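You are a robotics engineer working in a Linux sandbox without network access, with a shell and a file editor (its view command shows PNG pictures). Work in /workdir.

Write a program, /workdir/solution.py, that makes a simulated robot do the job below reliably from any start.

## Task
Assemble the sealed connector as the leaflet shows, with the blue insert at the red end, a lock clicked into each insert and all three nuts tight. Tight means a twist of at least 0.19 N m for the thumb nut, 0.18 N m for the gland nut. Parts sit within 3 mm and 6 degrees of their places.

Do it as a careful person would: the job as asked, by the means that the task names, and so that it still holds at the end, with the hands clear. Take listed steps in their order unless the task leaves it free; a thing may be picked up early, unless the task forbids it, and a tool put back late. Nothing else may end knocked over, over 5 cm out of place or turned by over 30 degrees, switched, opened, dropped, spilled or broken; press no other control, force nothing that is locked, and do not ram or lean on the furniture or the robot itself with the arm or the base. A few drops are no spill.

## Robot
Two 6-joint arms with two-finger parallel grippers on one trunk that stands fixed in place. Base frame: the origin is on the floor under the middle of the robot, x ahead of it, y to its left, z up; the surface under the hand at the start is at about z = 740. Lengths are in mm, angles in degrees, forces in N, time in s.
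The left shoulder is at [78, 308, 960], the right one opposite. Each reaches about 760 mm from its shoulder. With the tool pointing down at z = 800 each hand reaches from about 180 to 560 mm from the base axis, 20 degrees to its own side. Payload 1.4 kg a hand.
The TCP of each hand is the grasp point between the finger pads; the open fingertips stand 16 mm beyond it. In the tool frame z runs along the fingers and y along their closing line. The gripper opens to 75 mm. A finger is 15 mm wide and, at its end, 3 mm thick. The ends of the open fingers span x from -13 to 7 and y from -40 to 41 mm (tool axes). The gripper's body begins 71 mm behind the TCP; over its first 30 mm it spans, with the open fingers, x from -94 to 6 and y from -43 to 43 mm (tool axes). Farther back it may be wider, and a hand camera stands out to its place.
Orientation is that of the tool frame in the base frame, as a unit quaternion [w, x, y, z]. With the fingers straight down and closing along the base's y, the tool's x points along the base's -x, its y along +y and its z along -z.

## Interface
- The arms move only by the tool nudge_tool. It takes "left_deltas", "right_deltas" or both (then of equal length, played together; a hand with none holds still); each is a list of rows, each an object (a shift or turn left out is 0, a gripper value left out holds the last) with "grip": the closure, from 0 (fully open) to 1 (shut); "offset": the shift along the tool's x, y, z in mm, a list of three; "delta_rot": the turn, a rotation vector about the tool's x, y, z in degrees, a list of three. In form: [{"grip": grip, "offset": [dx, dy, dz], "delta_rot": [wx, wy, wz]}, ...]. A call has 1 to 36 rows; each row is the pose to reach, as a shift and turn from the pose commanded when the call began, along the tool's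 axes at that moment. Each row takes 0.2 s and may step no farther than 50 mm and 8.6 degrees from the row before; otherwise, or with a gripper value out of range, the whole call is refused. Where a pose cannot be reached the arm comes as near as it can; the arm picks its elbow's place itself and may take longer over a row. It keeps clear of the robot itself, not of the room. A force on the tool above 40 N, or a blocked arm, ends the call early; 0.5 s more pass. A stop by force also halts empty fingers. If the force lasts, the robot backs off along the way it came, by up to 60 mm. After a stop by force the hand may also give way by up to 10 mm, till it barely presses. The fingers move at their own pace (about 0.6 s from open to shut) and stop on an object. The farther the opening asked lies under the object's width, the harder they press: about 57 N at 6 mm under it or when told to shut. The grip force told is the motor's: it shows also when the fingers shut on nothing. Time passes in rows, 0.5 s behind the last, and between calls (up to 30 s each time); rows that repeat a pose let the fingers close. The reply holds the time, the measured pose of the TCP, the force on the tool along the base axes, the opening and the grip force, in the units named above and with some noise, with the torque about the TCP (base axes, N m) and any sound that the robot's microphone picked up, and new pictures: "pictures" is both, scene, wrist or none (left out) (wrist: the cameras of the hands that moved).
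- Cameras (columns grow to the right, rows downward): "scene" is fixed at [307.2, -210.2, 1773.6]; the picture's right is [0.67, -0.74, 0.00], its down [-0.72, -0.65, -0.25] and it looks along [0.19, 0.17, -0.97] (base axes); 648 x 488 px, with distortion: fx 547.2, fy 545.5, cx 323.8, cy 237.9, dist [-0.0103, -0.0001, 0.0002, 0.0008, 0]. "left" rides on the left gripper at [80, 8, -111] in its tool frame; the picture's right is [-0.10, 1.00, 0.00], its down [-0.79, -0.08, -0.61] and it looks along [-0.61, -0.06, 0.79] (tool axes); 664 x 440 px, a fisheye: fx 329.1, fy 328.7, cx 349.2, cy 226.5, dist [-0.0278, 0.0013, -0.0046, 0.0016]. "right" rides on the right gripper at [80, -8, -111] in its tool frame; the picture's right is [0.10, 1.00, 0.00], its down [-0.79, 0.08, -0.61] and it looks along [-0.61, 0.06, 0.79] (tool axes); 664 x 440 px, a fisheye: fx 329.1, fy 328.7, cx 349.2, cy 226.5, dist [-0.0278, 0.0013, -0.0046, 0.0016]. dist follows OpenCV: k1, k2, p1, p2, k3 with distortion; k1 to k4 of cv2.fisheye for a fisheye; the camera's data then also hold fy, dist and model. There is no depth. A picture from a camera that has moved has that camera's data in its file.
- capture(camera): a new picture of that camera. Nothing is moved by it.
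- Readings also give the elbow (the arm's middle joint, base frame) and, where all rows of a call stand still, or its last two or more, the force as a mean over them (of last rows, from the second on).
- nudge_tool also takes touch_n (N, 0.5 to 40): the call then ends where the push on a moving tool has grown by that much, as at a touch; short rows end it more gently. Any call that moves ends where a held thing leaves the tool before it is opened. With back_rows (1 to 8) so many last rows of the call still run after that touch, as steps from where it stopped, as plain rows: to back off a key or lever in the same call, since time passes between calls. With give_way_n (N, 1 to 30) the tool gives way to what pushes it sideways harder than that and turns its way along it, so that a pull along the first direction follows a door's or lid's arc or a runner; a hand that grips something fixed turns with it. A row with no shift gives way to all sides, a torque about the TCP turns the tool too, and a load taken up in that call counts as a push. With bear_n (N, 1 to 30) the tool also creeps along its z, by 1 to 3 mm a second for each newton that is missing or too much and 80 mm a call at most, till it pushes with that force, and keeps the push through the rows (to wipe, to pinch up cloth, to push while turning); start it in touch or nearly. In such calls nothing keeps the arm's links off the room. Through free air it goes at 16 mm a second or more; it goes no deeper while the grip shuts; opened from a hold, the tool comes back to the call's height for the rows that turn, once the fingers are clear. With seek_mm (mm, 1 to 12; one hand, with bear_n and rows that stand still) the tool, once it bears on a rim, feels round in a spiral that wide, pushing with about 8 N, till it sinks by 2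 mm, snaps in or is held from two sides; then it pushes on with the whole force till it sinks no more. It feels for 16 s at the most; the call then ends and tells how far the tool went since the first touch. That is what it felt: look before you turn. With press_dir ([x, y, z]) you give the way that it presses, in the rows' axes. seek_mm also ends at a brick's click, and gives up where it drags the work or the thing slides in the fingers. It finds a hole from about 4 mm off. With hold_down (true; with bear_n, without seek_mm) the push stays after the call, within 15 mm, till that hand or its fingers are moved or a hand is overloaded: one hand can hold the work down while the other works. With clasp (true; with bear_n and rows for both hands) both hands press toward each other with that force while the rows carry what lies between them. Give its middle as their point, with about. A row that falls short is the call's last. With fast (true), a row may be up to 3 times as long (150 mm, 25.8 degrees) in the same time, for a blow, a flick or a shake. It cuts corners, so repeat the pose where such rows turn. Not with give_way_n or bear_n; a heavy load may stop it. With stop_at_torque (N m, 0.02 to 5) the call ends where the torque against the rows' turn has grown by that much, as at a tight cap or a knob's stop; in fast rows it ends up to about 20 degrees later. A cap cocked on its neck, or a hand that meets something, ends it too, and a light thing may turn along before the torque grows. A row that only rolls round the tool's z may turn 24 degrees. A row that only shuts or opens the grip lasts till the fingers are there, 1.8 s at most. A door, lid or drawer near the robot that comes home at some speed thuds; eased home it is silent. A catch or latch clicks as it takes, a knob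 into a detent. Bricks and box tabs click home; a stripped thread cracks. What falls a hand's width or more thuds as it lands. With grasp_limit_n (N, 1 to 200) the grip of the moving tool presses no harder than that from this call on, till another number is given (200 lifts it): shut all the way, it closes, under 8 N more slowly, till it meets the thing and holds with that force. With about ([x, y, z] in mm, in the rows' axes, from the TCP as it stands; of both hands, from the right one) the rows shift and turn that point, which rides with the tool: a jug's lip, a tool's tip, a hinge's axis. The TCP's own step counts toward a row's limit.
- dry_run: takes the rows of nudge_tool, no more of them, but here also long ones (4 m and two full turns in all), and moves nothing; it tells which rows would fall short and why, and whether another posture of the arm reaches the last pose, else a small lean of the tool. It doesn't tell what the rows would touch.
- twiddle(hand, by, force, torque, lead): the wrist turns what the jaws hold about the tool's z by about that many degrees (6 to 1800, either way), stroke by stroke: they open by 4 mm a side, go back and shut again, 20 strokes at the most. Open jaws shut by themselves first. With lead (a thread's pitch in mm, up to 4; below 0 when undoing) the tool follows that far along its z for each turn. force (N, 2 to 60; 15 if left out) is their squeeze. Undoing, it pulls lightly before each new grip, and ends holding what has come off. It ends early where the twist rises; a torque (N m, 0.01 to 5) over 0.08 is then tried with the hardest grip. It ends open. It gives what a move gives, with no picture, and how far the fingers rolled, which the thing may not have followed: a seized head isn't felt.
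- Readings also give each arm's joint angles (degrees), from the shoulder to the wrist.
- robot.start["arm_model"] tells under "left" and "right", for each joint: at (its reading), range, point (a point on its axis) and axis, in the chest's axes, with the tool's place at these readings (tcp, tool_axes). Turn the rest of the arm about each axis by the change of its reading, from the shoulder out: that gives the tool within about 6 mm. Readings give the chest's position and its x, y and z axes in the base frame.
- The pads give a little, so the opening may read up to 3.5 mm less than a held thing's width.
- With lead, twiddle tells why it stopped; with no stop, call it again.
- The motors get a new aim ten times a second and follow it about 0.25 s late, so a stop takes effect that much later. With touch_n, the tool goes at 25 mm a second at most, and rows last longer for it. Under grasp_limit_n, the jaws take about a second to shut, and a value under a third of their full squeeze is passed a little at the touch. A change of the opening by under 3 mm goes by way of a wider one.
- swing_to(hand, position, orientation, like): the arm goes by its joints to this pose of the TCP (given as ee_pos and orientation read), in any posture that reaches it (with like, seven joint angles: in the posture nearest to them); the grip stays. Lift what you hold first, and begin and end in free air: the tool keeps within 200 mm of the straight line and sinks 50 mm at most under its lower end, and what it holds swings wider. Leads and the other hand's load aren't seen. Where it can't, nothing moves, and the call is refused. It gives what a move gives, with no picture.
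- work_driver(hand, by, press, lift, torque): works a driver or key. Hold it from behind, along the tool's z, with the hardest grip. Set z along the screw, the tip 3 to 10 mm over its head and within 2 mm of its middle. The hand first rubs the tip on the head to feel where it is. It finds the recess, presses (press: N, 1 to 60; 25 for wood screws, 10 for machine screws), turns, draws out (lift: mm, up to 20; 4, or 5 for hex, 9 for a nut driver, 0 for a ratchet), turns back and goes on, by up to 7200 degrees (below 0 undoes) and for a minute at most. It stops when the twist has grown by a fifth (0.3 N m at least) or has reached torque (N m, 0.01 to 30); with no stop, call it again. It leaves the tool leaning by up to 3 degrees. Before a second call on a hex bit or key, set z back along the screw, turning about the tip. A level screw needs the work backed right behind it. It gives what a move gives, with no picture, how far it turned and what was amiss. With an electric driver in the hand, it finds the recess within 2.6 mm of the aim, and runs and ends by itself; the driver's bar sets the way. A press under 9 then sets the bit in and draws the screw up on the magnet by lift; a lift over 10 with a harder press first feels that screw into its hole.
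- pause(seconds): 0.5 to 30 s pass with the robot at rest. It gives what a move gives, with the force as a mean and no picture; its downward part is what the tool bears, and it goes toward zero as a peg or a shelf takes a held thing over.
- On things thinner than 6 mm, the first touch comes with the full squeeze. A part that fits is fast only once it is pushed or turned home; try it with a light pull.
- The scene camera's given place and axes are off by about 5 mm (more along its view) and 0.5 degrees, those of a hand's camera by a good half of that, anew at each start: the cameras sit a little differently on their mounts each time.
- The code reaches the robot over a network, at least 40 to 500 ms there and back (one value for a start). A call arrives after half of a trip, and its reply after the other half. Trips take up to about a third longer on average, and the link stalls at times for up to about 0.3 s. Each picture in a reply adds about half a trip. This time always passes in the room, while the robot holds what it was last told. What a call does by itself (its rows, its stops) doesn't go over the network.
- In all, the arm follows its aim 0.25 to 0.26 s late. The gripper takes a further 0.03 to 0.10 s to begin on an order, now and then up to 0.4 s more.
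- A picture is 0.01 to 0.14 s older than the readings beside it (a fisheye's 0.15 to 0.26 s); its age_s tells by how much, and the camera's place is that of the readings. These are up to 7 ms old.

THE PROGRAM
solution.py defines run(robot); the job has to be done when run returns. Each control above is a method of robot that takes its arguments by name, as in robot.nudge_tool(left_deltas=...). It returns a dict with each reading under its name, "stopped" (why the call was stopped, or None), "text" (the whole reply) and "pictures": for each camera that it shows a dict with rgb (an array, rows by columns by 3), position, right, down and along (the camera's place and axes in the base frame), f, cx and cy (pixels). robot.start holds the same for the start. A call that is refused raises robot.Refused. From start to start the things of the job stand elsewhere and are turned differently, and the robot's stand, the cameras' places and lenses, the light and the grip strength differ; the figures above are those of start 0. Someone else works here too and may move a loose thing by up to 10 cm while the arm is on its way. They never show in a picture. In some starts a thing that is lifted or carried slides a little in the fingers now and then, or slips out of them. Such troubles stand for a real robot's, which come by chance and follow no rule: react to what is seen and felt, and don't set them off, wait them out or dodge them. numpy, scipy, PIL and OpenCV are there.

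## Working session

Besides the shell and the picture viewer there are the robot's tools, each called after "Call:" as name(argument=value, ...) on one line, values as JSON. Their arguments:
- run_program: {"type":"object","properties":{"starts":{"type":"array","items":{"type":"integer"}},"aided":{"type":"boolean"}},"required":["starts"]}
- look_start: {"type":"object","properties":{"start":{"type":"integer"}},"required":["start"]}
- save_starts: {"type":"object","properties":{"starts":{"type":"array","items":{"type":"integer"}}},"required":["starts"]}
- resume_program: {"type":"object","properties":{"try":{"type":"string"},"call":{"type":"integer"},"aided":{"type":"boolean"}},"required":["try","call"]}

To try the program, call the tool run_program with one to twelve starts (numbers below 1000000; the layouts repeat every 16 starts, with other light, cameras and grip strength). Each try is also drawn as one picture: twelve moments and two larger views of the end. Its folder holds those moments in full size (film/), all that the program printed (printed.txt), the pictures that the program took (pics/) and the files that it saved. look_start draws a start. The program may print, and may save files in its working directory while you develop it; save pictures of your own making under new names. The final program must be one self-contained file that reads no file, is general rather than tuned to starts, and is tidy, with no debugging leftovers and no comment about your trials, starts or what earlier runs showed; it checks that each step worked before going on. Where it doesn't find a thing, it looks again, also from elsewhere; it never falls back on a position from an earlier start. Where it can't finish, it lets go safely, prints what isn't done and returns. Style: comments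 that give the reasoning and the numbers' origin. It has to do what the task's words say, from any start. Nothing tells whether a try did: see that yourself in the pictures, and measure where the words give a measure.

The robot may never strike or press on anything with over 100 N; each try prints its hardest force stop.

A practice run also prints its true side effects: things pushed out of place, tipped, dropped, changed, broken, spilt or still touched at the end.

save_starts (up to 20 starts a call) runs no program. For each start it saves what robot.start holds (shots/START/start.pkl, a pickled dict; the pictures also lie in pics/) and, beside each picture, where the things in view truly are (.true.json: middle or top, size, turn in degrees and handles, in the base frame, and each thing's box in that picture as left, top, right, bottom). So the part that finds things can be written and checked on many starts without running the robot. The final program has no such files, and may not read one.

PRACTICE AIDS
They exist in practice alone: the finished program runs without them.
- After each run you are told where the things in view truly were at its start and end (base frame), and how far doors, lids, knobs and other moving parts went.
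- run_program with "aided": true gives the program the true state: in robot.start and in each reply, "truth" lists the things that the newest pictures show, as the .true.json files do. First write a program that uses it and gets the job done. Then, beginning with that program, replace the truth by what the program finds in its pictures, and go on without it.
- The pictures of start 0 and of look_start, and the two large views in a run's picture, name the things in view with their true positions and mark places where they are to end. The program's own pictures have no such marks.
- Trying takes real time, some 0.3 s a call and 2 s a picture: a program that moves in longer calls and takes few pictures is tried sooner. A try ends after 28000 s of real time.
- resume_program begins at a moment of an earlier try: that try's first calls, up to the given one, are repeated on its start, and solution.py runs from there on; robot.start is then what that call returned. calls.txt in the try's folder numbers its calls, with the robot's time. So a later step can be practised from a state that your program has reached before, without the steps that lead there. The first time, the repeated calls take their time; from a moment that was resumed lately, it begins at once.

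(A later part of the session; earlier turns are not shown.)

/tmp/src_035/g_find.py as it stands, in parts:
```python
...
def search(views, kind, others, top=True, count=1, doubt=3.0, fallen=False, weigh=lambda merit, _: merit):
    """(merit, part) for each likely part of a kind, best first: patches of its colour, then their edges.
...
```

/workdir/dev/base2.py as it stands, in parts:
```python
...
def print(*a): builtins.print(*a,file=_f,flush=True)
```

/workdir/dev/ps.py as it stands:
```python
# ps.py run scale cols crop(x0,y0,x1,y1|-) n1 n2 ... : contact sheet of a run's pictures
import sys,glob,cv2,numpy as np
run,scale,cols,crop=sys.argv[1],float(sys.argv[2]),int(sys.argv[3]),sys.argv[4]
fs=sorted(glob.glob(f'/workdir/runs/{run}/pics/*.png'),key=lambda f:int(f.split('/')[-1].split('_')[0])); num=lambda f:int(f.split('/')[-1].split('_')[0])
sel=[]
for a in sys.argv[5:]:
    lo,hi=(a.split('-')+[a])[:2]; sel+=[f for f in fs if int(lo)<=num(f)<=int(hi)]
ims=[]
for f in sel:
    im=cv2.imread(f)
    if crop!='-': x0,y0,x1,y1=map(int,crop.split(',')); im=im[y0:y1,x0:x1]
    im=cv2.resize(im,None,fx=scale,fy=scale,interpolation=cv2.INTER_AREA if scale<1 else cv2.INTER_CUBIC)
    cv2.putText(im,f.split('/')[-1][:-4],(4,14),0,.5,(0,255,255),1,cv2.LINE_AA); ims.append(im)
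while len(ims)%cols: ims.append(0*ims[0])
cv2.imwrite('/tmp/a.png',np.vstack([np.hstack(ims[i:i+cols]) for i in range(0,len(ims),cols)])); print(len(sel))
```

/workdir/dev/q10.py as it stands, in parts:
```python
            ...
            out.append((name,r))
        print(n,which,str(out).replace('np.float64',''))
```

View /tmp/a.png

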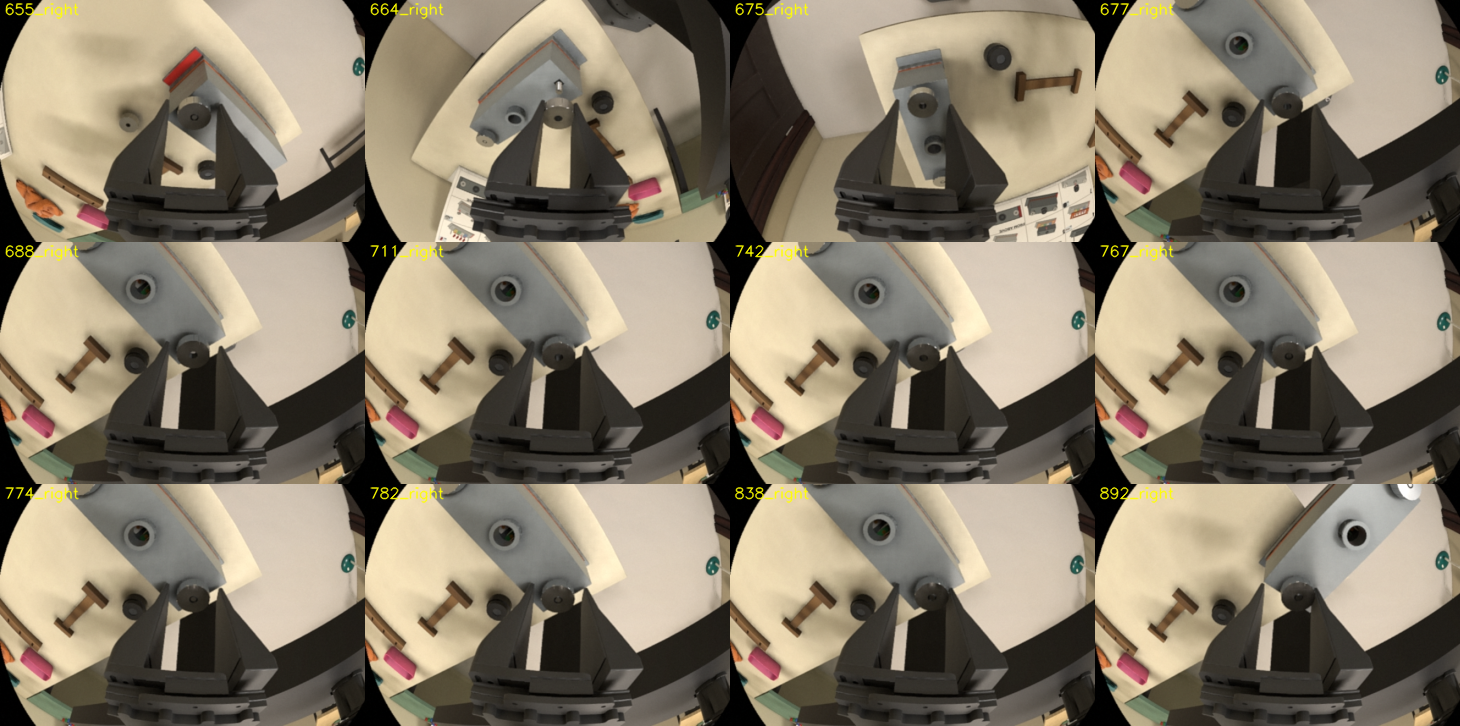

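```bash
cd /workdir; for f in runs/033_start*/out.txt runs/032_start{16,17,20,22,25,26,30,31}/out.txt; do echo "== $f"; grep -h "STROKE\|TIGHTEN" $f | sed 's/np.float64//g' | python3 -c "
import sys,re
base=[]
for l in sys.stdin:
    if 'STROKE' in l:
        m=re.search(r'STROKE (\S+) (\S+) (\S+) \[(.*)\] (\S+) (\S+)',l); base.append((float(m[3]),float(m[5]),float(m[2])))
    else:
        free=[b[1] for b in base if b[0]>.9]
        print('base %d %.2f..%.2f'%(len(free),min(free,default=0),max(free,default=0)),'stop',base[-1][1],'sink',base[-1][2],re.sub(r'\s+',' ',l.split('TIGHTEN')[1].strip()).replace('0.','.').replace(', ',' ')); base=[]
"; done 2>&1 | cut -c1-210
```

```text
== runs/033_start19/out.txt
base 13 0.01..0.05 stop -0.08 sink 7.0 .75 26 [ 1.8 1.2 24.3] [.11 .12 .17 .19 .2 .23 .19 .27 .29 .28 .32 .37 .47]
base 13 0.00..0.07 stop 0.03 sink 7.0 .89 26 [ .6 -3. 26.4] [.09 .17 .15 .19 .2 .21 .21 .28 .3 .3 .36 .41 .39]
== runs/033_start21/out.txt
base 13 0.00..0.06 stop -0.05 sink 7.0 .84 58 [ .5 -1.8 2.2] [.13 .15 .22 .15 .22 .23 .3 .29 .28 .29 .33 .32 .29 .28 .18 .12 .06 -.02 -.05 .1 .15 .29 .4 .35 .45 .34 .34 .43 .4]
base 13 -0.02..0.07 stop -0.07 sink 10.0 .82 26 [ .4 -1.3 26.2] [.1 .18 .26 .18 .23 .26 .29 .33 .36 .34 .42 .45 .49]
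base 6 0.00..0.07 stop -0.11 sink 9.0 .82 26 [ 2.1 -2. 28. ] [.09 .15 .21 .22 .18 .27 .26 .12 .29 .28 .34 .42 .56]
== runs/033_start23/out.txt
base 13 -0.02..0.07 stop -0.03 sink 10.0 .8 30 [ 3.5 .2 25.8] [.06 .13 .15 .16 .14 .19 .19 .22 .3 .33 .2 .33 .33 .36 .4]
base 14 0.00..0.08 stop 0.03 sink 8.0 .05 26 [-1.4 3. 21.9] [.18 .19 .23 .26 .29 .26 .34 .32 .32 .32 .28 .41 .42]
base 6 0.04..0.09 stop -0.11 sink 9.0 .81 22 [ 4.4 .6 28.4] [.12 .15 .18 .21 .23 .26 .27 .34 .27 .32 .66]
== runs/033_start24/out.txt
base 13 0.00..0.07 stop 0.0 sink 7.0 .72 30 [-.1 .1 25.6] [.07 .14 .15 .16 .18 .17 .25 .2 .26 .26 .3 .3 .33 .39 .38]
base 13 0.01..0.10 stop 0.0 sink 7.0 .86 26 [ .7 -2.2 25.4] [.16 .19 .18 .19 .21 .24 .26 .25 .37 .33 .38 .37 .41]
base 6 0.03..0.07 stop -0.17 sink 9.0 .79 24 [ 1.9 .1 25. ] [.15 .18 .22 .23 .24 .3 .31 .3 .31 .29 .51 .63]
== runs/033_start32/out.txt
base 13 0.00..0.07 stop -0.01 sink 10.0 .82 30 [ .1 -2.5 25.9] [.13 .19 .15 .17 .22 .22 .22 .26 .31 .3 .34 .34 .33 .4 .39]
base 14 -0.04..0.06 stop -0.04 sink 10.0 .91 26 [ 2.6 -1.6 29.6] [.12 .14 .25 .27 .21 .23 .27 .27 .3 .35 .33 .43 .46]
base 6 -0.03..0.07 stop -0.1 sink 9.0 .81 22 [ 1.1 -1.3 25.8] [.2 .21 .26 .25 .29 .28 .3 .31 .32 .45 .78]
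== runs/033_start34/out.txt
base 13 0.00..0.07 stop -0.05 sink 10.0 .81 50 [ .7 -4.9 26.1] [.13 .15 .18 .16 .18 .25 .23 .28 .25 .31 .35 .35 .29 .31 .27 .2 .14 .05 .05 -.02 .09 .17 .24 .38 .36]
base 13 -0.03..0.09 stop -0.02 sink 13.0 .86 26 [ 1.7 -.1 25.1] [.1 .16 .15 .18 .17 .27 .27 .3 .26 .32 .35 .4 .39]
base 6 0.02..0.07 stop -0.13 sink 12.0 .83 22 [ 3.2 -1.1 24. ] [.16 .18 .22 .24 .26 .3 .34 .35 .27 .41 .57]
== runs/033_start36/out.txt
base 13 0.02..0.10 stop -0.01 sink 10.0 .79 28 [ 2.2 .5 23.4] [.15 .16 .17 .22 .22 .26 .28 .29 .32 .37 .38 .35 .43 .41]
base 13 -0.01..0.05 stop -0.05 sink 10.0 .81 26 [ 1.8 . 27. ] [.15 .26 .16 .13 .19 .25 .23 .23 .29 .2 .3 .37 .43]
base 6 0.03..0.09 stop -0.13 sink 9.0 .81 24 [ 2.5 -.4 26.3] [.12 .18 .2 .24 .2 .28 .31 .3 .31 .3 .49 .57]
== runs/033_start38/out.txt
base 13 0.00..0.07 stop -0.05 sink 10.0 .75 30 [ 1.7 -.3 26.5] [.1 .08 .17 .2 .18 .21 .24 .28 .24 .38 .3 .37 .34 .4 .41]
base 13 0.00..0.10 stop 0.01 sink 10.0 .8 26 [ 1.2 -2.7 28.3] [.08 .16 .17 .2 .22 .21 .23 .3 .29 .27 .39 .37 .36]
base 6 0.05..0.07 stop -0.15 sink 9.0 .84 22 [ 4. -1.7 29.1] [.21 .23 .23 .31 .32 .32 .31 .33 .32 .41 .68]
== runs/033_start43/out.txt
base 13 -0.01..0.08 stop 0.0 sink 10.0 .81 26 [ 1.3 -.7 29.8] [.1 .15 .21 .18 .16 .23 .26 .31 .33 .36 .36 .44 .37]
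base 13 -0.01..0.08 stop 0.0 sink 10.0 .83 26 [ 1.7 -1.4 23.9] [.09 .14 .15 .21 .2 .27 .28 .3 .36 .32 .39 .4 .41]
base 6 0.01..0.07 stop -0.1 sink 9.0 .9 24 [ 3. -.7 28.2] [.14 .17 .22 .26 .25 .24 .31 .34 .28 .3 .41 .69]
== runs/033_start44/out.txt
base 13 0.00..0.07 stop -0.02 sink 10.0 .84 50 [-.5 -3.2 22.7] [.07 .11 .14 .16 .19 .18 .25 .25 .31 .3 .29 .3 .32 .31 .29 .19 .18 .06 .08 .07 .13 .24 .34 .36 .42]
base 13 -0.02..0.06 stop -0.01 sink 7.0 .86 48 [ .7 -3.6 25.4] [.13 .17 .13 .17 .2 .27 .24 .25 .26 .37 .31 .29 .21 .25 .2 .07 -.06 -.05 .1 .17 .32 .34 .37 .37]
base 6 0.01..0.06 stop -0.12 sink 12.0 .83 24 [ 3.2 1.8 25.3] [.13 .2 .22 .28 .26 .25 .31 .27 .24 .31 .49 .74]
== runs/033_start45/out.txt
base 13 0.03..0.08 stop -0.06 sink 10.0 .8 26 [ .3 -1.3 23.1] [.1 .16 .2 .19 .21 .2 .24 .26 .34 .37 .36 .36 .37]
base 13 0.01..0.07 stop -0.02 sink 7.0 .79 26 [ 2.4 -.6 3. ] [.1 .13 .16 .21 .24 .25 .3 .32 .36 .38 .35 .4 .41]
base 6 0.05..0.07 stop -0.1 sink 6.0 .78 26 [ 1.1 -1.6 28.6] [.13 .18 .17 .19 .18 .18 .25 .27 .29 .29 .32 .44 .64]
== runs/033_start47/out.txt
base 13 -0.01..0.04 stop 0.0 sink 7.0 .84 26 [ 1.7 -1.6 29.3] [.12 .14 .16 .22 .27 .26 .24 .24 .32 .32 .35 .39 .39]
base 14 -0.01..0.08 stop -0.01 sink 10.0 .93 48 [ .6 -4.2 26.1] [.08 .17 .16 .2 .2 .29 .25 .28 .28 .4 .36 .29 .26 .25 .16 .06 -.02 -.07 .02 .12 .24 .35 .38 .47]
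base 6 0.00..0.04 stop -0.1 sink 9.0 .82 22 [ 3.4 -1.1 26.2] [.15 .19 .2 .25 .23 .27 .27 .31 .3 .42 .66]
== runs/032_start16/out.txt
base 13 -0.02..0.07 stop -0.04 sink 7.0 .86 26 [ 2. -1.8 28.2] [.12 .17 .19 .21 .19 .23 .23 .27 .27 .33 .33 .38 .38]
base 13 -0.02..0.07 stop -0.06 sink 10.0 .77 26 [ 2.2 -1.9 28.6] [.07 .13 .19 .22 .24 .33 .24 .26 .29 .33 .4 .36 .41]
base 6 0.04..0.08 stop -0.09 sink 9.0 .81 18 [ 3.6 .3 24. ] [.21 .22 .27 .26 .31 .27 .32 .46 .69]
== runs/032_start17/out.txt
base 13 0.00..0.07 stop 0.0 sink 10.0 .81 26 [ 1.8 -1. 25.5] [.07 .13 .22 .2 .21 .26 .27 .28 .33 .37 .42 .4 .46]
base 13 0.01..0.08 stop -0.04 sink 7.0 .84 64 [ 1.5 -2.6 17.2] [.08 .13 .13 .19 .21 .19 .25 .24 .21 .32 .28 .44 .35 .31 .23 .15 .07 .02 .0 .02 .09 .28 .31 .35 .34 .33 .35 .24 .31 .31 .43 .45]
base 6 0.02..0.09 stop -0.12 sink 6.0 .81 24 [ 2.9 .3 28.8] [.13 .2 .21 .23 .25 .28 .26 .28 .33 .38 .5 .71]
== runs/032_start20/out.txt
base 13 -0.01..0.05 stop -0.02 sink 10.0 .89 26 [ 1.4 -1.7 26.2] [.06 .13 .17 .17 .15 .22 .22 .26 .29 .32 .31 .36 .36]
== runs/032_start22/out.txt
== runs/032_start25/out.txt
base 13 0.03..0.07 stop -0.04 sink 10.0 no .8 [-3. -5.5 26.6] [.12 .11 .12 .2 .16 .29 .23 .26 .27 .26 .29 .32 .38 .3 .28 .2 .11 -.02 -.18 -.09 .07 .14 .07 .03 .03 .0 .06 .05 .03 .05 .08 .09 .1 .1 .13 .09 .1 .18
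base 0 0.00..0.00 stop -0.06 sink 8.0 no .01 [ .2 -4. 15.9] [.15 .4 .4 .37 .31 .45 .42 .41 .31 .31 .38 .35 .36 .17 .28 .28 .29 .11 .16 .26 .17 .22 .26 .37 .23 .21 .29 .18 .21 .2 .26 .26 .22 .26 .18 .24 .25 .18 
base 0 0.00..0.00 stop -0.09 sink 6.0 .01 26 [-1.3 -.1 14.8] [.08 .03 -.19 -.05 .08 .2 .39 .4 .37 .41 .35 .37 .36]
base 13 -0.01..0.07 stop -0.07 sink 13.0 .77 48 [ 1. -3. 24.1] [.09 .14 .12 .15 .33 .22 .24 .22 .29 .31 .28 .35 .31 .36 .28 .15 .06 -.04 -.06 .1 .15 .24 .37 .49]
base 6 0.02..0.11 stop -0.06 sink 9.0 .82 22 [ 2.9 -1.7 24.8] [.21 .18 .22 .17 .26 .26 .27 .3 .32 .37 .62]
== runs/032_start26/out.txt
base 13 0.00..0.07 stop -0.05 sink 10.0 .78 28 [ 2.3 .6 26.8] [.06 .19 .13 .14 .2 .21 .21 .27 .24 .29 .28 .31 .4 .39]
base 13 0.00..0.06 stop 0.01 sink 10.0 .79 26 [ 2.4 .3 26.2] [.17 .19 .21 .22 .23 .23 .32 .35 .33 .38 .36 .39 .44]
base 6 0.01..0.05 stop -0.12 sink 12.0 .81 22 [ 2.6 . 25. ] [.14 .23 .24 .25 .29 .26 .27 .31 .29 .41 .6]
== runs/032_start30/out.txt
base 13 0.02..0.07 stop -0.06 sink 10.0 .73 30 [ 1.8 -2.5 28.4] [.09 .14 .14 .18 .18 .22 .22 .29 .29 .29 .29 .48 .35 .37 .39]
base 13 -0.01..0.07 stop 0.03 sink 7.0 .9 30 [ .1 -4.4 28.9] [.12 .14 .16 .17 .2 .2 .26 .32 .29 .27 .29 .36 .35 .37 .38]
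base 6 0.01..0.09 stop -0.12 sink 9.0 .83 28 [ 2.5 -2.4 26.5] [.13 .23 .2 .23 .24 .25 .26 .26 .27 .3 .34 .43 .5 .71]
== runs/032_start31/out.txt
base 13 -0.01..0.08 stop -0.04 sink 10.0 .89 50 [ .2 -2.9 25.1] [.12 .12 .15 .17 .19 .3 .25 .25 .3 .3 .29 .27 .31 .2 .12 .17 .04 .01 .12 .28 .29 .33 .33 .4 .49]
base 13 0.00..0.07 stop -0.07 sink 10.0 no .9 [-3.5 -5.4 27.6] [.06 .12 .13 .19 .18 .2 .24 .26 .3 .31 .31 .3 .34 .26 .31 .18 .16 .0 -.02 -.08 .04 .22 .1 .05 .07 .07 .08 .08 .08 .08 .09 .14 .1 .15 .12 .24 .1 .14
base 0 0.00..0.00 stop -0.06 sink 8.0 .0 6 [-5.3 2.9 26. ] [.28 .46 .57]
base 6 -0.02..0.07 stop -0.14 sink 9.0 .83 30 [ 1.9 -1.1 24.9] [.21 .16 .23 .22 .24 .25 .3 .31 .27 .24 .33 .32 .36 .48 .68]
```

```bash
cd /workdir/dev; ls ../runs/036_start66/pics/*.png | sed 's#.*/##' | sort -n | awk -F_ '$1>=480' | tr '\n' ' ' | sed 's/.png//g; s/_right/r/g; s/_left/l/g'; grep -n "def grips" -B3 -A62 ../src/h_plan.py
```

```text
491r 493r 499r 501r 502r 516r 517r 532r 533r 539r 541r 542r 548r 549r 550r 562r 564r 565r 566r 577r 586r 593r 601r 609r 618r 625r 633r 640r 649r 657r 664r 673r 699r 702l 703l 704l 705l 706l 708l 711r 712r 713r 714r 715r 716r 717r 723r 724r 726r 728r 729r 730r 731r 733l 734l 735l 736l 737l 738l 741r 742r 743r 745r 746r 747r 748r 749r 755r 757r 766r 767r 768r 769r 770r 771r 772r 774l 775l 776l 777l 778l 780l 783r 784r 785r 786r 787r 788r 789r 791l 792l 793l 794l 795l 796l 798r 800r 801r 802r 803r 804r 805r 807l 808l 809l 810l 811l 812l 815r 816r 817r 818r 819r 820r 821r 824l 825l 826l 827l 828l 829l 832r 833r 834r 835r 836r 837r 838r 840l 841l 842l 843l 844l 845l 848r 849r 850r 851r 852r 853r 854r 856l 857l 858l 859l 860l 861l 863r 864r 865r 866r 867r 868r 869r 876r 877r 886r 887r 889r 890r 891r 892r 893r 895l 896l 897l 898l 899l 900l 904r 905r 906r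 907r 908r 909r 910r 912l 913l 914l 915l 916l 917l 919r 920r 921r 922r 923r 924r 925r 932r 934r 943r 944r 945r 946r 947r 948r 949r 951l 952l 953l 954l 955l 956l 959r 960r 961r 962r 964r 965r 65-        self.skin = hand_skin(self.opening)
66-
67-
68:def grips(part):
69-    """The ways to take a part as it lies: from above, with the closing line about level.
70-
71-    For one that has fallen over there is little room between the table and the leaning hand. So
72-    the angles are finer, and the grip may go up by a quarter of the part's height.
73-    """
74-    kind, ground, quarter = part.kind, min(part.lowest, TABLE + 8) + 0.7, quarters(part.pose)
75-    floor = kind.floor * (1, 0.85, 0)[quarter]
76-    spare = min(4, np.ptp(part.shape.corners[:, 2]) / 4) * (quarter > 0)
77-    holds = [(shift(*pad) @ turn(0, 0, yaw), width) for yaw, width, pad in kind.holds]
78-    if quarter == 1:   # one that lies may also be taken from end to end
79-        holds.append((shift(*kind.middle) @ turn(90, 0, 0), kind.size[2]))
80-    for rank, (pad, width) in enumerate(holds):
81-        for flip, angle in itertools.product((0, 180), np.arange(-180, 180, 2.5 if quarter else 5)):
82-            G = pad @ frame(downward(flip, angle)) @ shift(*-PAD)
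83-            T, pitch = part.pose @ G, round(180 - lean(G))
84-            if T[2, 2] > STEEP or abs(T[2, 1]) > 0.4 or angle % 5 and T[2, 2] < -0.8:
85-                continue
86-            T = part.pose @ raised(G, max(0, floor - apply(G, TIPS)[:, 2].min()))
87-            T = raised(T, max(0, ground - apply(T, TIPS)[:, 2].min()))
88-            T = raised(T, np.clip(0.1 - clearance(T), 0, spare))
89-            G = inv(part.pose) @ T
90-            if clears(T) and kind.shape.distance(apply(G, PALM_SKIN)).min() > 4:
91-                yield Grip(G, width, pitch, rank / len(holds) * (kind.turns != ROUND))
92-
93-
94-def clearance(T):
95-    """How much more than the 3 mm that heights err by the hand's heels keep from the table."""
96-    return apply(T, HEELS)[:, 2].min() - TABLE - 3
97-
98-
99-def clears(T):
100-    return T[2, 2] <= STEEP and clearance(T) > 0
101-
102-
103-def stances(kind, quarter):
104-    """The poses over the origin in which a part stands (0), lies (1) or is upside down (2)."""
105-    return [rest for rest in kind.rests if quarters(rest) == quarter]
106-
107-
108-def lands(T):
109-    """Whether a part that the hand at T sets down reaches the table before the hand does."""
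110-    return clears(T) and apply(T, TIPS)[:, 2].min() > TABLE - 1
111-
112-
113-def raises(grip, kind, quarter):
114-    """Whether a part can be set down a quarter turn nearer to upright with that grip."""
115-    return any(lands(raised(rest, TABLE) @ turn(0, 0, yaw) @ grip.pose)
116-               for rest in stances(kind, quarter - 1) for yaw in kind.turns)
117-
118-
119-def strain(arm, T, lift):
120-    """What it costs an arm to come down to T from lift above it; infinite where it can't."""
121-    slack = arm.slack(T) if clears(T) else 0
122-    slack = min(slack, arm.slack(raised(T, lift))) if slack >= 4 else 0
123-    return 25 / slack + ((180 - lean(T)) / 30) ** 2 if slack >= 4 else math.inf
124-
125-
126-Move = collections.namedtuple("Move", "cost arm grip goal")
127-
128-
129-def cheapest(picks, goals, surcharge):
130-    """The best pairing of a pick (cost, arm, grip) with one of that arm's goals (cost, pose).
```

```bash
cd /workdir/dev; python ps.py 036_start66 0.45 5 - 533-550 699 711-731
```

```text
22
```

View /tmp/a.png

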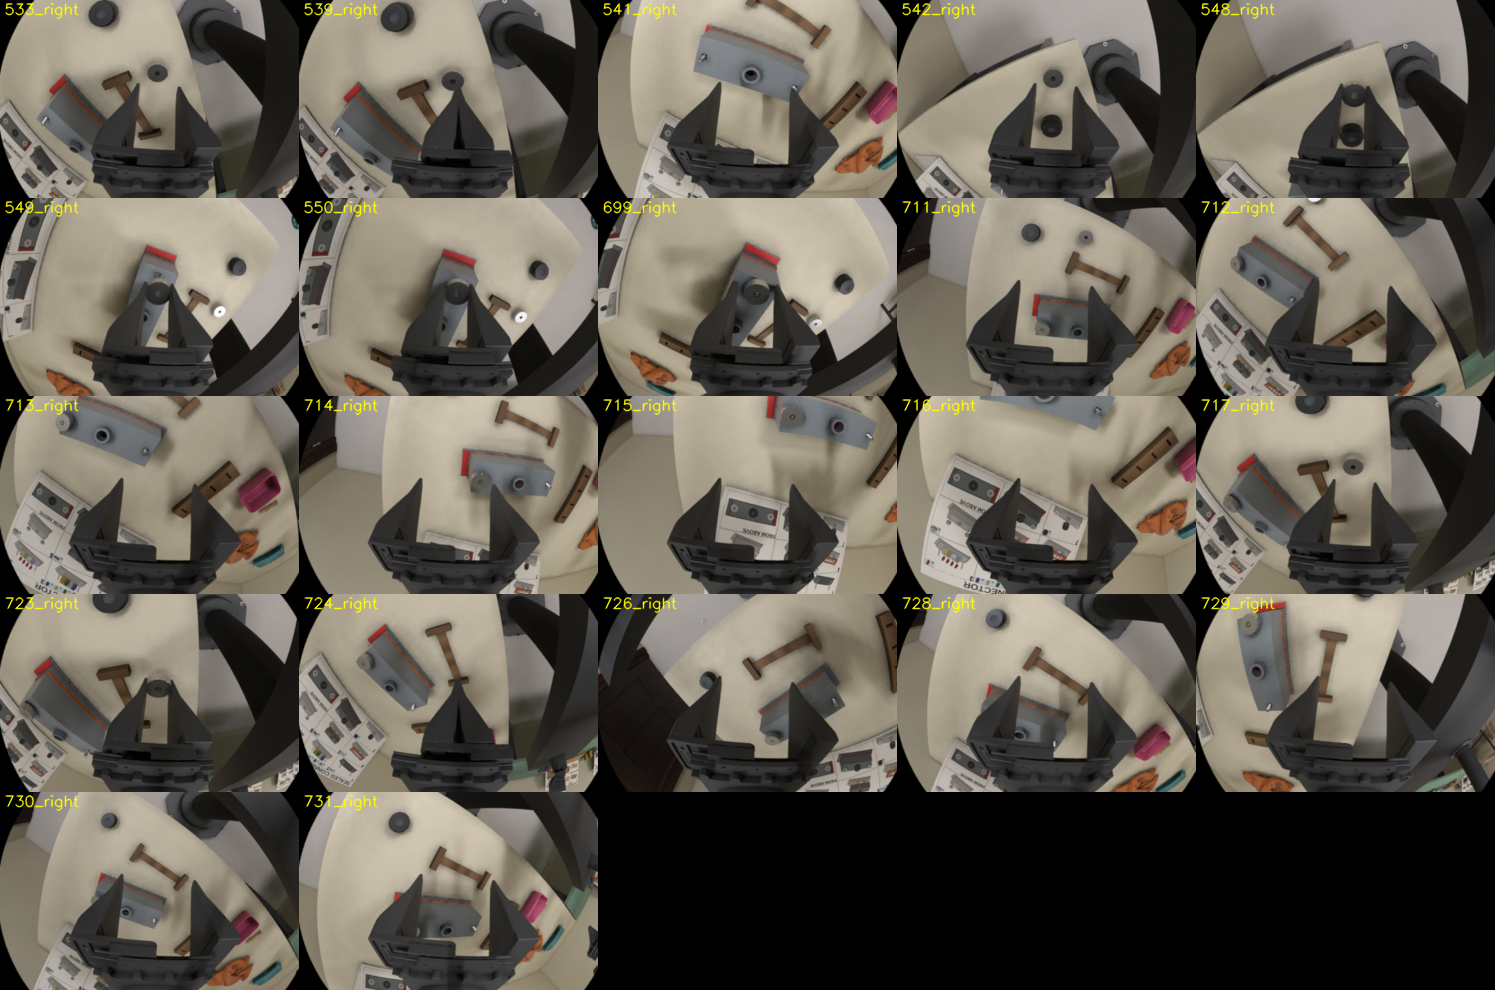

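```bash
cd /workdir; grep -h -B7 -A3 "SETBACK.*\(stopped on\|slipped\)" runs/033_start*/out.txt runs/032_start*/out.txt | sed 's/np.float64//g' | cut -c1-260 | head -90
```

```text
[44] r 4 at [498.6 -60.4 760. ] err [-0.  -0.3 -1.4 -0.4  0.1 -0.2] F [-1.3 -0.5 -0.3] w 70.0  
[45] r 1 at [498.8 -60.4 760.4] err [ 0.2  0.   0.4  0.2 -0.2  0. ] F [1.9 1.1 1.6] w 55.4  
[46] r 2 at [498.8 -60.4 760.4] err [0. 0. 0. 0. 0. 0.] F [1.5 1.  1.6] w 55.4  
[47] r 4 at [496.4 -62.2 786.1] err [-2.3 -1.8 -4.3 -0.4  0.7 -0. ] F [ 2.5  1.1 -2.6] w 55.4  
[47] view 33
[47] HAND 0.8 0.8 504 [-0.5 -0.1  0.4] [-0.4  0.1 -0.3] 55.4
[48] r 18 at [ 470.7 -113.8  804.7] err [ 25.1  37.7   4.   -6.4   1.3 -58.3] F [-1.1 -0.6  0.7] w 0.0  stopped in row 10 (right hand): the held thing left the tool; the commanded pose is now the measured one
[48] SETBACK fit the blue insert the right arm was stopped on its way 
[49] r 18 at [480.5 -91.8 899.3] err [-0.3  1.6 -0.1 -0.1 -0.   0.3] F [-2.  -0.7 -0.6] w 74.5  
[50] r 3 at [480.6 -92.2 864.7] err [-0.1  1.1 -0.2 -0.1  0.1  0.3] F [ 0.4  0.6 -0.3] w 74.5  
[50] view 34
--
[194] l 4 at [600.1 206.3 779.5] err [ 0.9  0.5 -0.5  0.  -0.2 -0.1] F [-1.4  0.1  0.8] w 33.3  stops so far: 2, the hardest at 43 N
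[195] l 1 at [600.6 206.5 779.4] err [ 0.5  0.2 -0.1 -0.4  0.1  0. ] F [-2.4  0.3  0. ] w 18.0  stops so far: 2, the hardest at 43 N
[196] l 2 at [600.6 206.5 779.4] err [0. 0. 0. 0. 0. 0.] F [-1.4  0.1  0. ] w 18.0  stops so far: 2, the hardest at 43 N
[197] l 4 at [600.  206.6 806.1] err [-0.6  0.1 -3.3  0.2  0.4 -0.1] F [-0.4  0.1 -0.7] w 18.0  stops so far: 2, the hardest at 43 N
[197] view 71
[197] HAND 0.87 0.92 110 [ 0.6 -0.1 -0.4] [ 0.2 -0.2 -0.1] 18.0
[198] l 18 at [559.5 150.6 869.2] err [259.5 129.1   7.3   1.6   0.7  78.9] F [-1.  -0.2 -0.6] w 0.0  stops so far: 2, the hardest at 43 N | stopped in row 8 (left hand): the held thing left the tool; the commanded pose is now the measured one
[198] SETBACK fit the green insert the left arm was stopped on its way 
[199] l 16 at [ 340.1 -166.8  886.4] err [-0.8  1.4 -1.   0.2  0.1 -0. ] F [-0.  -0.5 -0.2] w 0.0  stops so far: 2, the hardest at 43 N
[199] view 72
[199] CONFIRM shell 0.86 [ 2.2  1.7  5.8  0.5 -0.4  0.1] TRUE [392.0, -242.0, 780.0] yaw 179.0 tilt 0 foot 740.0
--
[569] r 3 at [ 370.7 -129.6  758.3] err [-0.2 -0.3 -0.3  0.2 -0.1 -0.2] F [0.3 1.  0.3] w 39.8  stops so far: 2, the hardest at 43 N
[570] r 1 at [ 370.6 -129.5  758.4] err [-0.1  0.1  0.1  0.  -0.  -0. ] F [-0.1  0.   0.2] w 24.1  stops so far: 2, the hardest at 43 N
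[571] r 2 at [ 370.6 -129.5  758.4] err [0. 0. 0. 0. 0. 0.] F [0.  0.2 0. ] w 24.1  stops so far: 2, the hardest at 43 N
[572] r 4 at [ 370.4 -129.3  786.9] err [-0.2  0.2 -1.5 -0.   0.1  0. ] F [-0.9 -1.3 -0.2] w 24.1  stops so far: 2, the hardest at 43 N
[572] view 152
[572] HAND 0.89 0.9 55 [-0.3 -0.2  0.1] [ 0.1  0.7 -0. ] 24.1
[573] r 12 at [ 453.5 -245.2  860.6] err [ 0.2 -0.9  2.8 -0.2 -0.1 -0.2] F [ 2.6  0.6 -0.5] w 0.0  heard: thud | stops so far: 2, the hardest at 43 N | stopped in row 12 (right hand): the held thing left the tool; the commanded pose is now the measured one
[573] SETBACK fit the thumb nut the right arm was stopped on its way 
[574] r 8 at [ 403.8 -234.   867.2] err [-0.6 -1.   1.1  0.1  0.2  0.2] F [0.4 1.  0.9] w 0.0  stops so far: 2, the hardest at 43 N
[574] view 153
[574] CONFIRM shell 0.85 [ 3.1 -1.   1.9 -0.1  0.   0.5] TRUE [390.0, -241.0, 780.0] yaw 179.0 tilt 0 foot 740.0
--
[78] r 2 at [477.9  -4.3 761.4] err [ 0.3 -0.2 -0.1  0.   0.  -0. ] F [-1.6 -0.7  0.4] w 53.5  
[79] r 4 at [478.2  -3.8 786.2] err [ 0.3  0.5 -5.2 -0.1  0.1  0. ] F [ 0.5  0.  -3.2] w 53.5  
[79] view 49
[79] HAND 0.26 0.76 513 [-0.7 -3.2  8.8] [ 0.4 11.1 -0.4] 53.5
[80] r 10 at [ 421.4 -134.9  805.1] err [-0.9 -2.7 -0.7 -0.4 -0.3 -0.6] F [ 1.4  0.  -2.4] w 53.5  
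[80] view 50
[80] HAND 0.29 0.33 514 [-1.  -0.5 -0.3] [-0.6  0.8  0.2] 53.5
[80] SETBACK fit the blue insert the shell has slipped 
[81] r 7 at [ 428.2 -128.4  807.2] err [ -9.8  -7.6   1.4   0.1  -0.5 -10.3] F [ 1.5  1.  -0.4] w 0.0  stopped in row 5 (right hand): the held thing left the tool; the commanded pose is now the measured one
[81] SETBACK fit the blue insert the right arm was stopped on its way 
[82] r 18 at [ 409.1 -118.5  906.7] err [ 0.7 -0.1  0.5  0.2 -0.3 -0.3] F [3.3 0.2 0.3] w 74.9  
[83] r 11 at [439.1 -95.3 866.6] err [ 0.8 -0.   1.7  0.1 -0.2 -0.1] F [ 0.5 -0.1  0.7] w 74.9  
[83] view 51
```

```bash
cd /workdir/dev; for n in 75 76 70 72; do echo $n; ls ../runs/036_start$n/pics/*.png | sed 's#.*/##' | sort -n | tr '\n' ' ' | sed 's/.png//g; s/_right/r/g; s/_left/l/g; s/000r//; s/000l//; s/000_scene//' | tr ' ' '\n' | awk -v n=$n '{k=$1+0} (n==75&&k>330&&k<560)||(n==76&&k>540&&k<780)||(n==70&&k>400&&k<560)||(n==72&&k>130&&k<260)' | tr '\n' ' '; echo; done
```

```text
75
336r 337r 344r 345r 346r 360r 361r 376r 378r 384r 385r 386r 387r 388r 390r 396r 398r 399r 415r 416r 422r 423r 424r 434r 436r 437r 438r 450r 458r 466r 475r 482r 490r 499r 506r 514r 522r 530r 538r 546r 
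76
551r 559r 567r 574r 583r 591r 599r 607r 615r 622r 630r 638r 647r 682r 683r 690r 691r 699r 703l 705l 706l 707l 708l 715l 717l 725l 728r 734r 735r 736r 745r 746r 756r 757r 758r 759r 770r 777r 
70
402r 403r 409r 410r 411r 425r 426r 427r 428r 434r 435r 437r 458r 459r 466r 467r 468r 475r 476r 488r 489r 490r 491r 502r 511r 518r 527r 534r 543r 550r 558r 
72
134r 136r 143r 146r 147r 162r 165l 168l 169l 170l 171l 178l 181l 182l 190l 191l 195l 196l 204l 205l 206l 214l 217r 224r 227r 228r 242r 246l 253l 255l 256l 
```

```bash
cd /workdir/dev; python ps.py 036_start75 0.45 5 - 376-416; cp /tmp/a.png /tmp/b.png; python ps.py 036_start76 0.45 5 - 682-757; python -c "
import cv2,numpy as np
cv2.imwrite('/tmp/a.png',np.vstack([cv2.imread('/tmp/b.png'),cv2.imread('/tmp/a.png')]))"
```

```text
13
21
```

View /tmp/a.png

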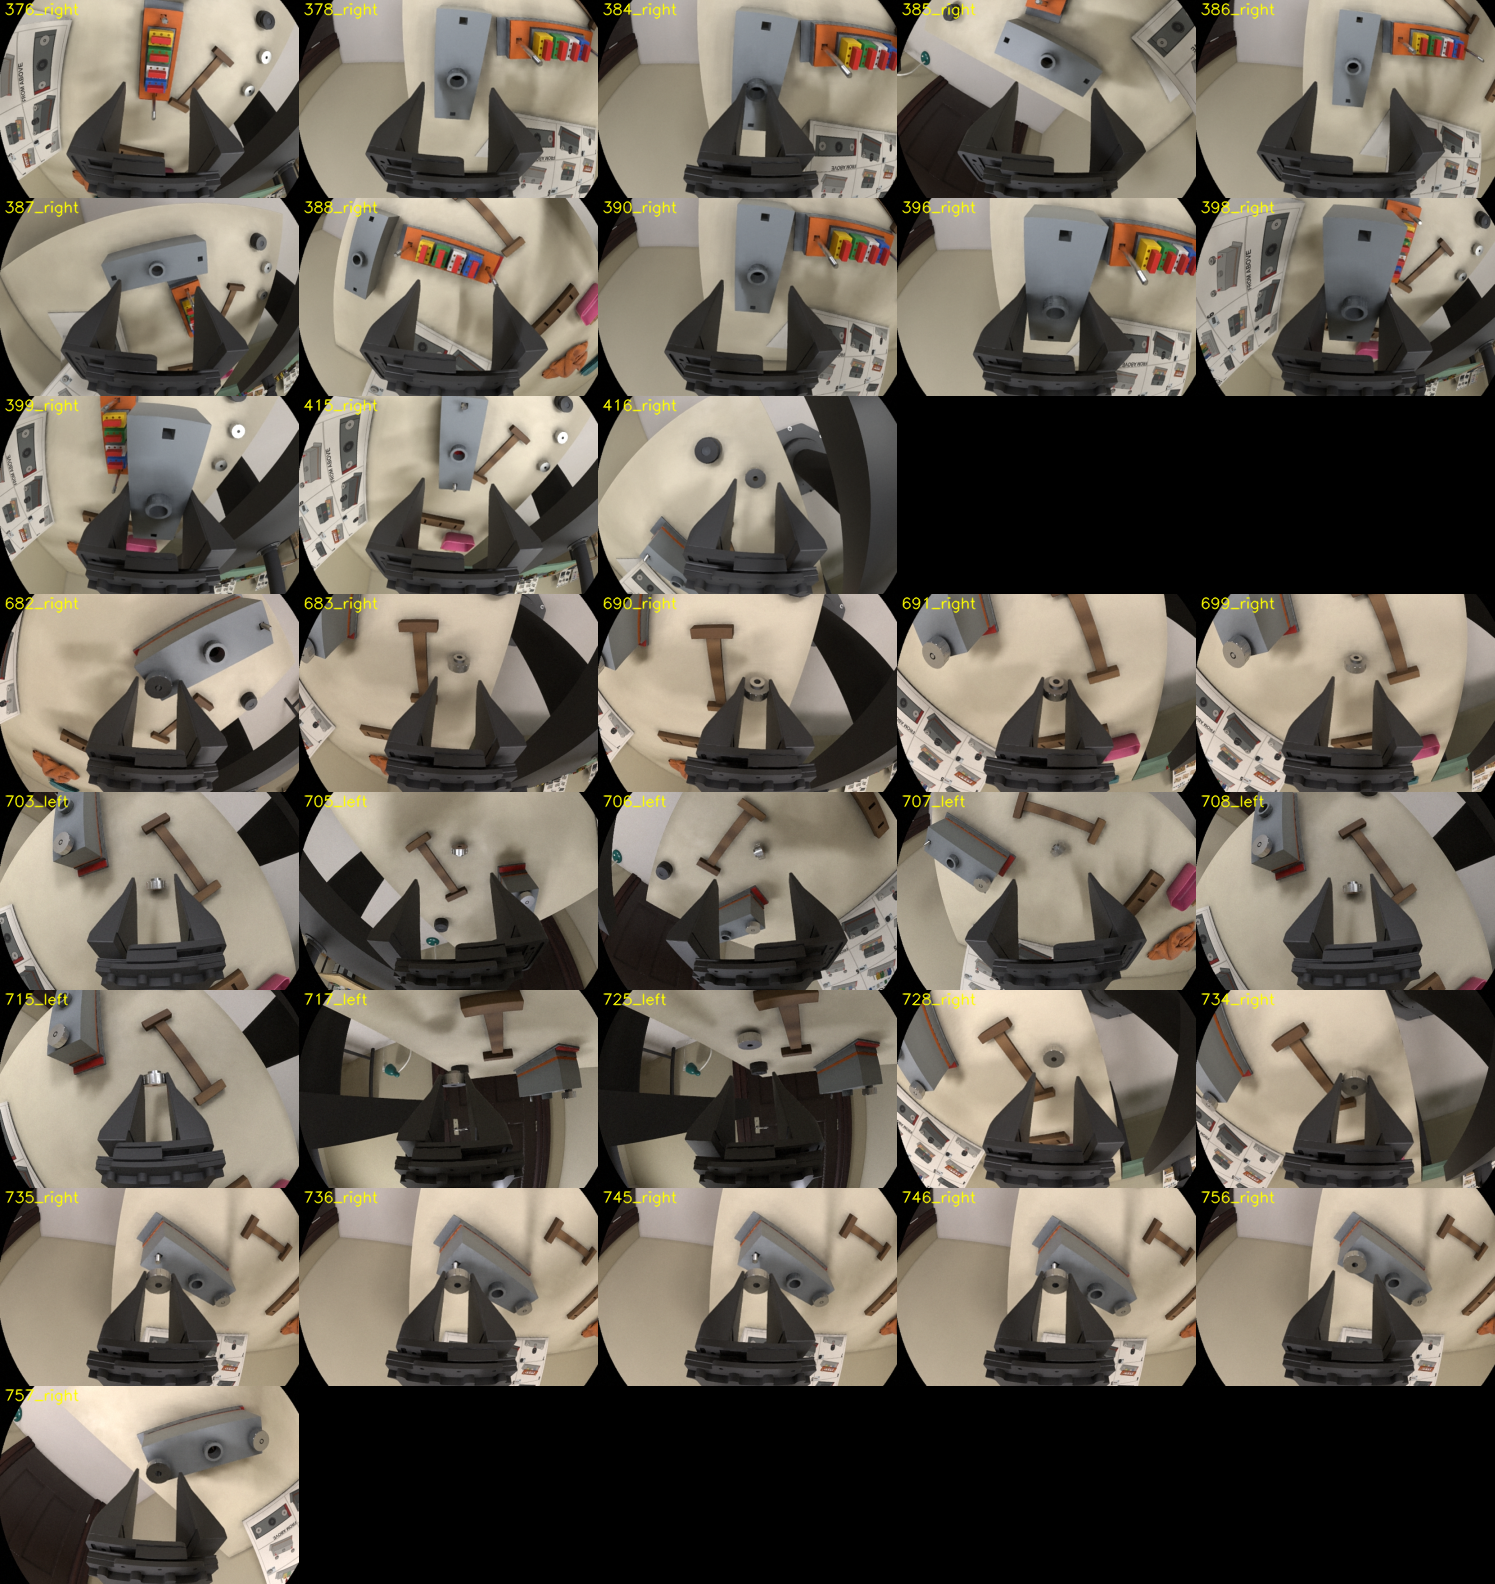

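```bash
cd /workdir/dev; python ps.py 036_start72 0.45 5 - 168-228; cat p2.py | head -50; cd ..; cat runs/033_start*/out.txt runs/032_start*/out.txt | grep TIGHTEN | sed 's/np.float64//g' | python3 -c "
import sys,re,numpy as np
for firm in (.26,.28,.30):
  pass
L=[eval(l[l.rindex('['):]) for l in sys.stdin]
for name,sel in (('thumb',[t for t in L if t[-1]<.55 or len(t)<4]),('gland',[t for t in L if t[-1]>=.55 and len(t)>3])):
  for firm in (.26,.27,.28,.30):
    out=[]
    for t in sel:
        m=np.convolve([0,0]+t,np.ones(3)/3,'valid'); k=np.flatnonzero(m>firm); out.append(2*int(k[0])+2 if len(k) else 99)
    print(name,firm,sorted(out))
  print(name,'mean by step',np.round([np.mean([t[i] for t in sel if len(t)>max(i,9)]) for i in range(13)],2))
"
```

```text
19
# rehearsal with fallen parts
import sys; A=sys.argv[1:]; sys.argv=sys.argv[:1]
from p1 import *
def setup(n):
    j=Dry(Fake(pickle.load(open(f'/workdir/shots/{n}/start.pkl','rb')))); j.out=[]
    for t in layout(n):
        k=NAMES.get(t['name']); P=tpose(t)
        if k is None: j.clutter=np.maximum(j.clutter,heights(block(t['size'][0]/2+2,t['size'][1]/2+2,0,t['size'][2]+4).at(P)))
        elif k is SHELL: j.shell=Part(k,P)
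        else: j.parts.append(Part(k,P@k.rests[1] if t['tilt']>45 else raised(P,t['centre'][2]-742.3-P[2,3]+740) if k is GASKET else P))
    j.top=(GROUND[...,0]>min(245,together(j.things()).corners[:,0].min()-3))&(GROUND[...,1]>min(-280,together(j.things()).corners[:,1].min()-3)); j.main=j.arms[1]
    return j
if __name__=='__main__':
  rng=np.random.default_rng(int(A[0]))
  for n in map(int,A[1:]):
    j=setup(n); j.bring_shell()
    for k,seat in [STEPS[int(i)] for i in os.environ.get("K","0 4 9 10 12").split()]:
      for r in range(1,len(k.rests)):
        keep_=list(j.parts); part=[p for p in j.parts if p.kind is k][0]; old=part.pose
        j.parts=[p for p in j.parts if p.kind is not k or p is part]
        part.pose=on_table(*old[:2,3],rng.uniform(0,360))@k.rests[r]; j.out=[]; t0=time.time(); sh=j.shell.pose; others=[(p,p.pose) for p in j.parts]
        try: j.fetch(k,seat)
        except Setback as e: j.out.append(f'FAIL {e}')
        j.hold=None; print(n,k.name,r,old[:2,3].round(),' '.join(j.out),round(time.time()-t0),flush=True)
        for p,P in others: p.pose=P
        part.pose=old; j.parts=keep_; j.shell.pose=sh
thumb 0.26 [6, 6, 12, 12, 14, 14, 16, 16, 16, 16, 16, 16, 16, 16, 16, 16, 16, 18, 18, 18, 18, 18, 18, 18, 18, 18, 18, 18, 20, 20, 20, 20, 20, 20, 20, 20, 20, 22, 22, 22]
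thumb 0.27 [6, 6, 14, 16, 16, 16, 16, 16, 16, 16, 16, 16, 16, 18, 18, 18, 18, 18, 18, 18, 20, 20, 20, 20, 20, 20, 20, 20, 20, 20, 20, 20, 20, 20, 20, 22, 22, 24, 24, 24]
thumb 0.28 [6, 6, 14, 16, 16, 16, 16, 16, 18, 18, 18, 18, 18, 18, 20, 20, 20, 20, 20, 20, 20, 20, 20, 20, 20, 20, 20, 20, 20, 20, 20, 20, 22, 22, 22, 24, 24, 24, 24, 24]
thumb 0.3 [6, 6, 16, 16, 18, 18, 18, 18, 20, 20, 20, 20, 20, 20, 20, 22, 22, 22, 22, 22, 22, 22, 22, 22, 22, 22, 22, 24, 24, 24, 24, 24, 24, 26, 26, 26, 26, 26, 28, 46]
thumb mean by step [0.11 0.15 0.17 0.19 0.2  0.24 0.26 0.28 0.3  0.32 0.33 0.37 0.37]
gland 0.26 [10, 10, 10, 12, 12, 12, 14, 14, 14, 14, 14, 14, 16, 16, 18, 18, 22]
gland 0.27 [10, 10, 12, 14, 14, 14, 14, 16, 16, 16, 16, 16, 16, 16, 20, 20, 22]
gland 0.28 [10, 14, 14, 14, 14, 16, 16, 16, 16, 16, 18, 18, 18, 20, 22, 22, 22]
gland 0.3 [12, 16, 16, 16, 18, 18, 18, 20, 20, 20, 20, 20, 22, 22, 22, 24, 26]
gland mean by step [0.15 0.19 0.21 0.24 0.24 0.27 0.29 0.29 0.29 0.34 0.52 0.55 0.52]
```

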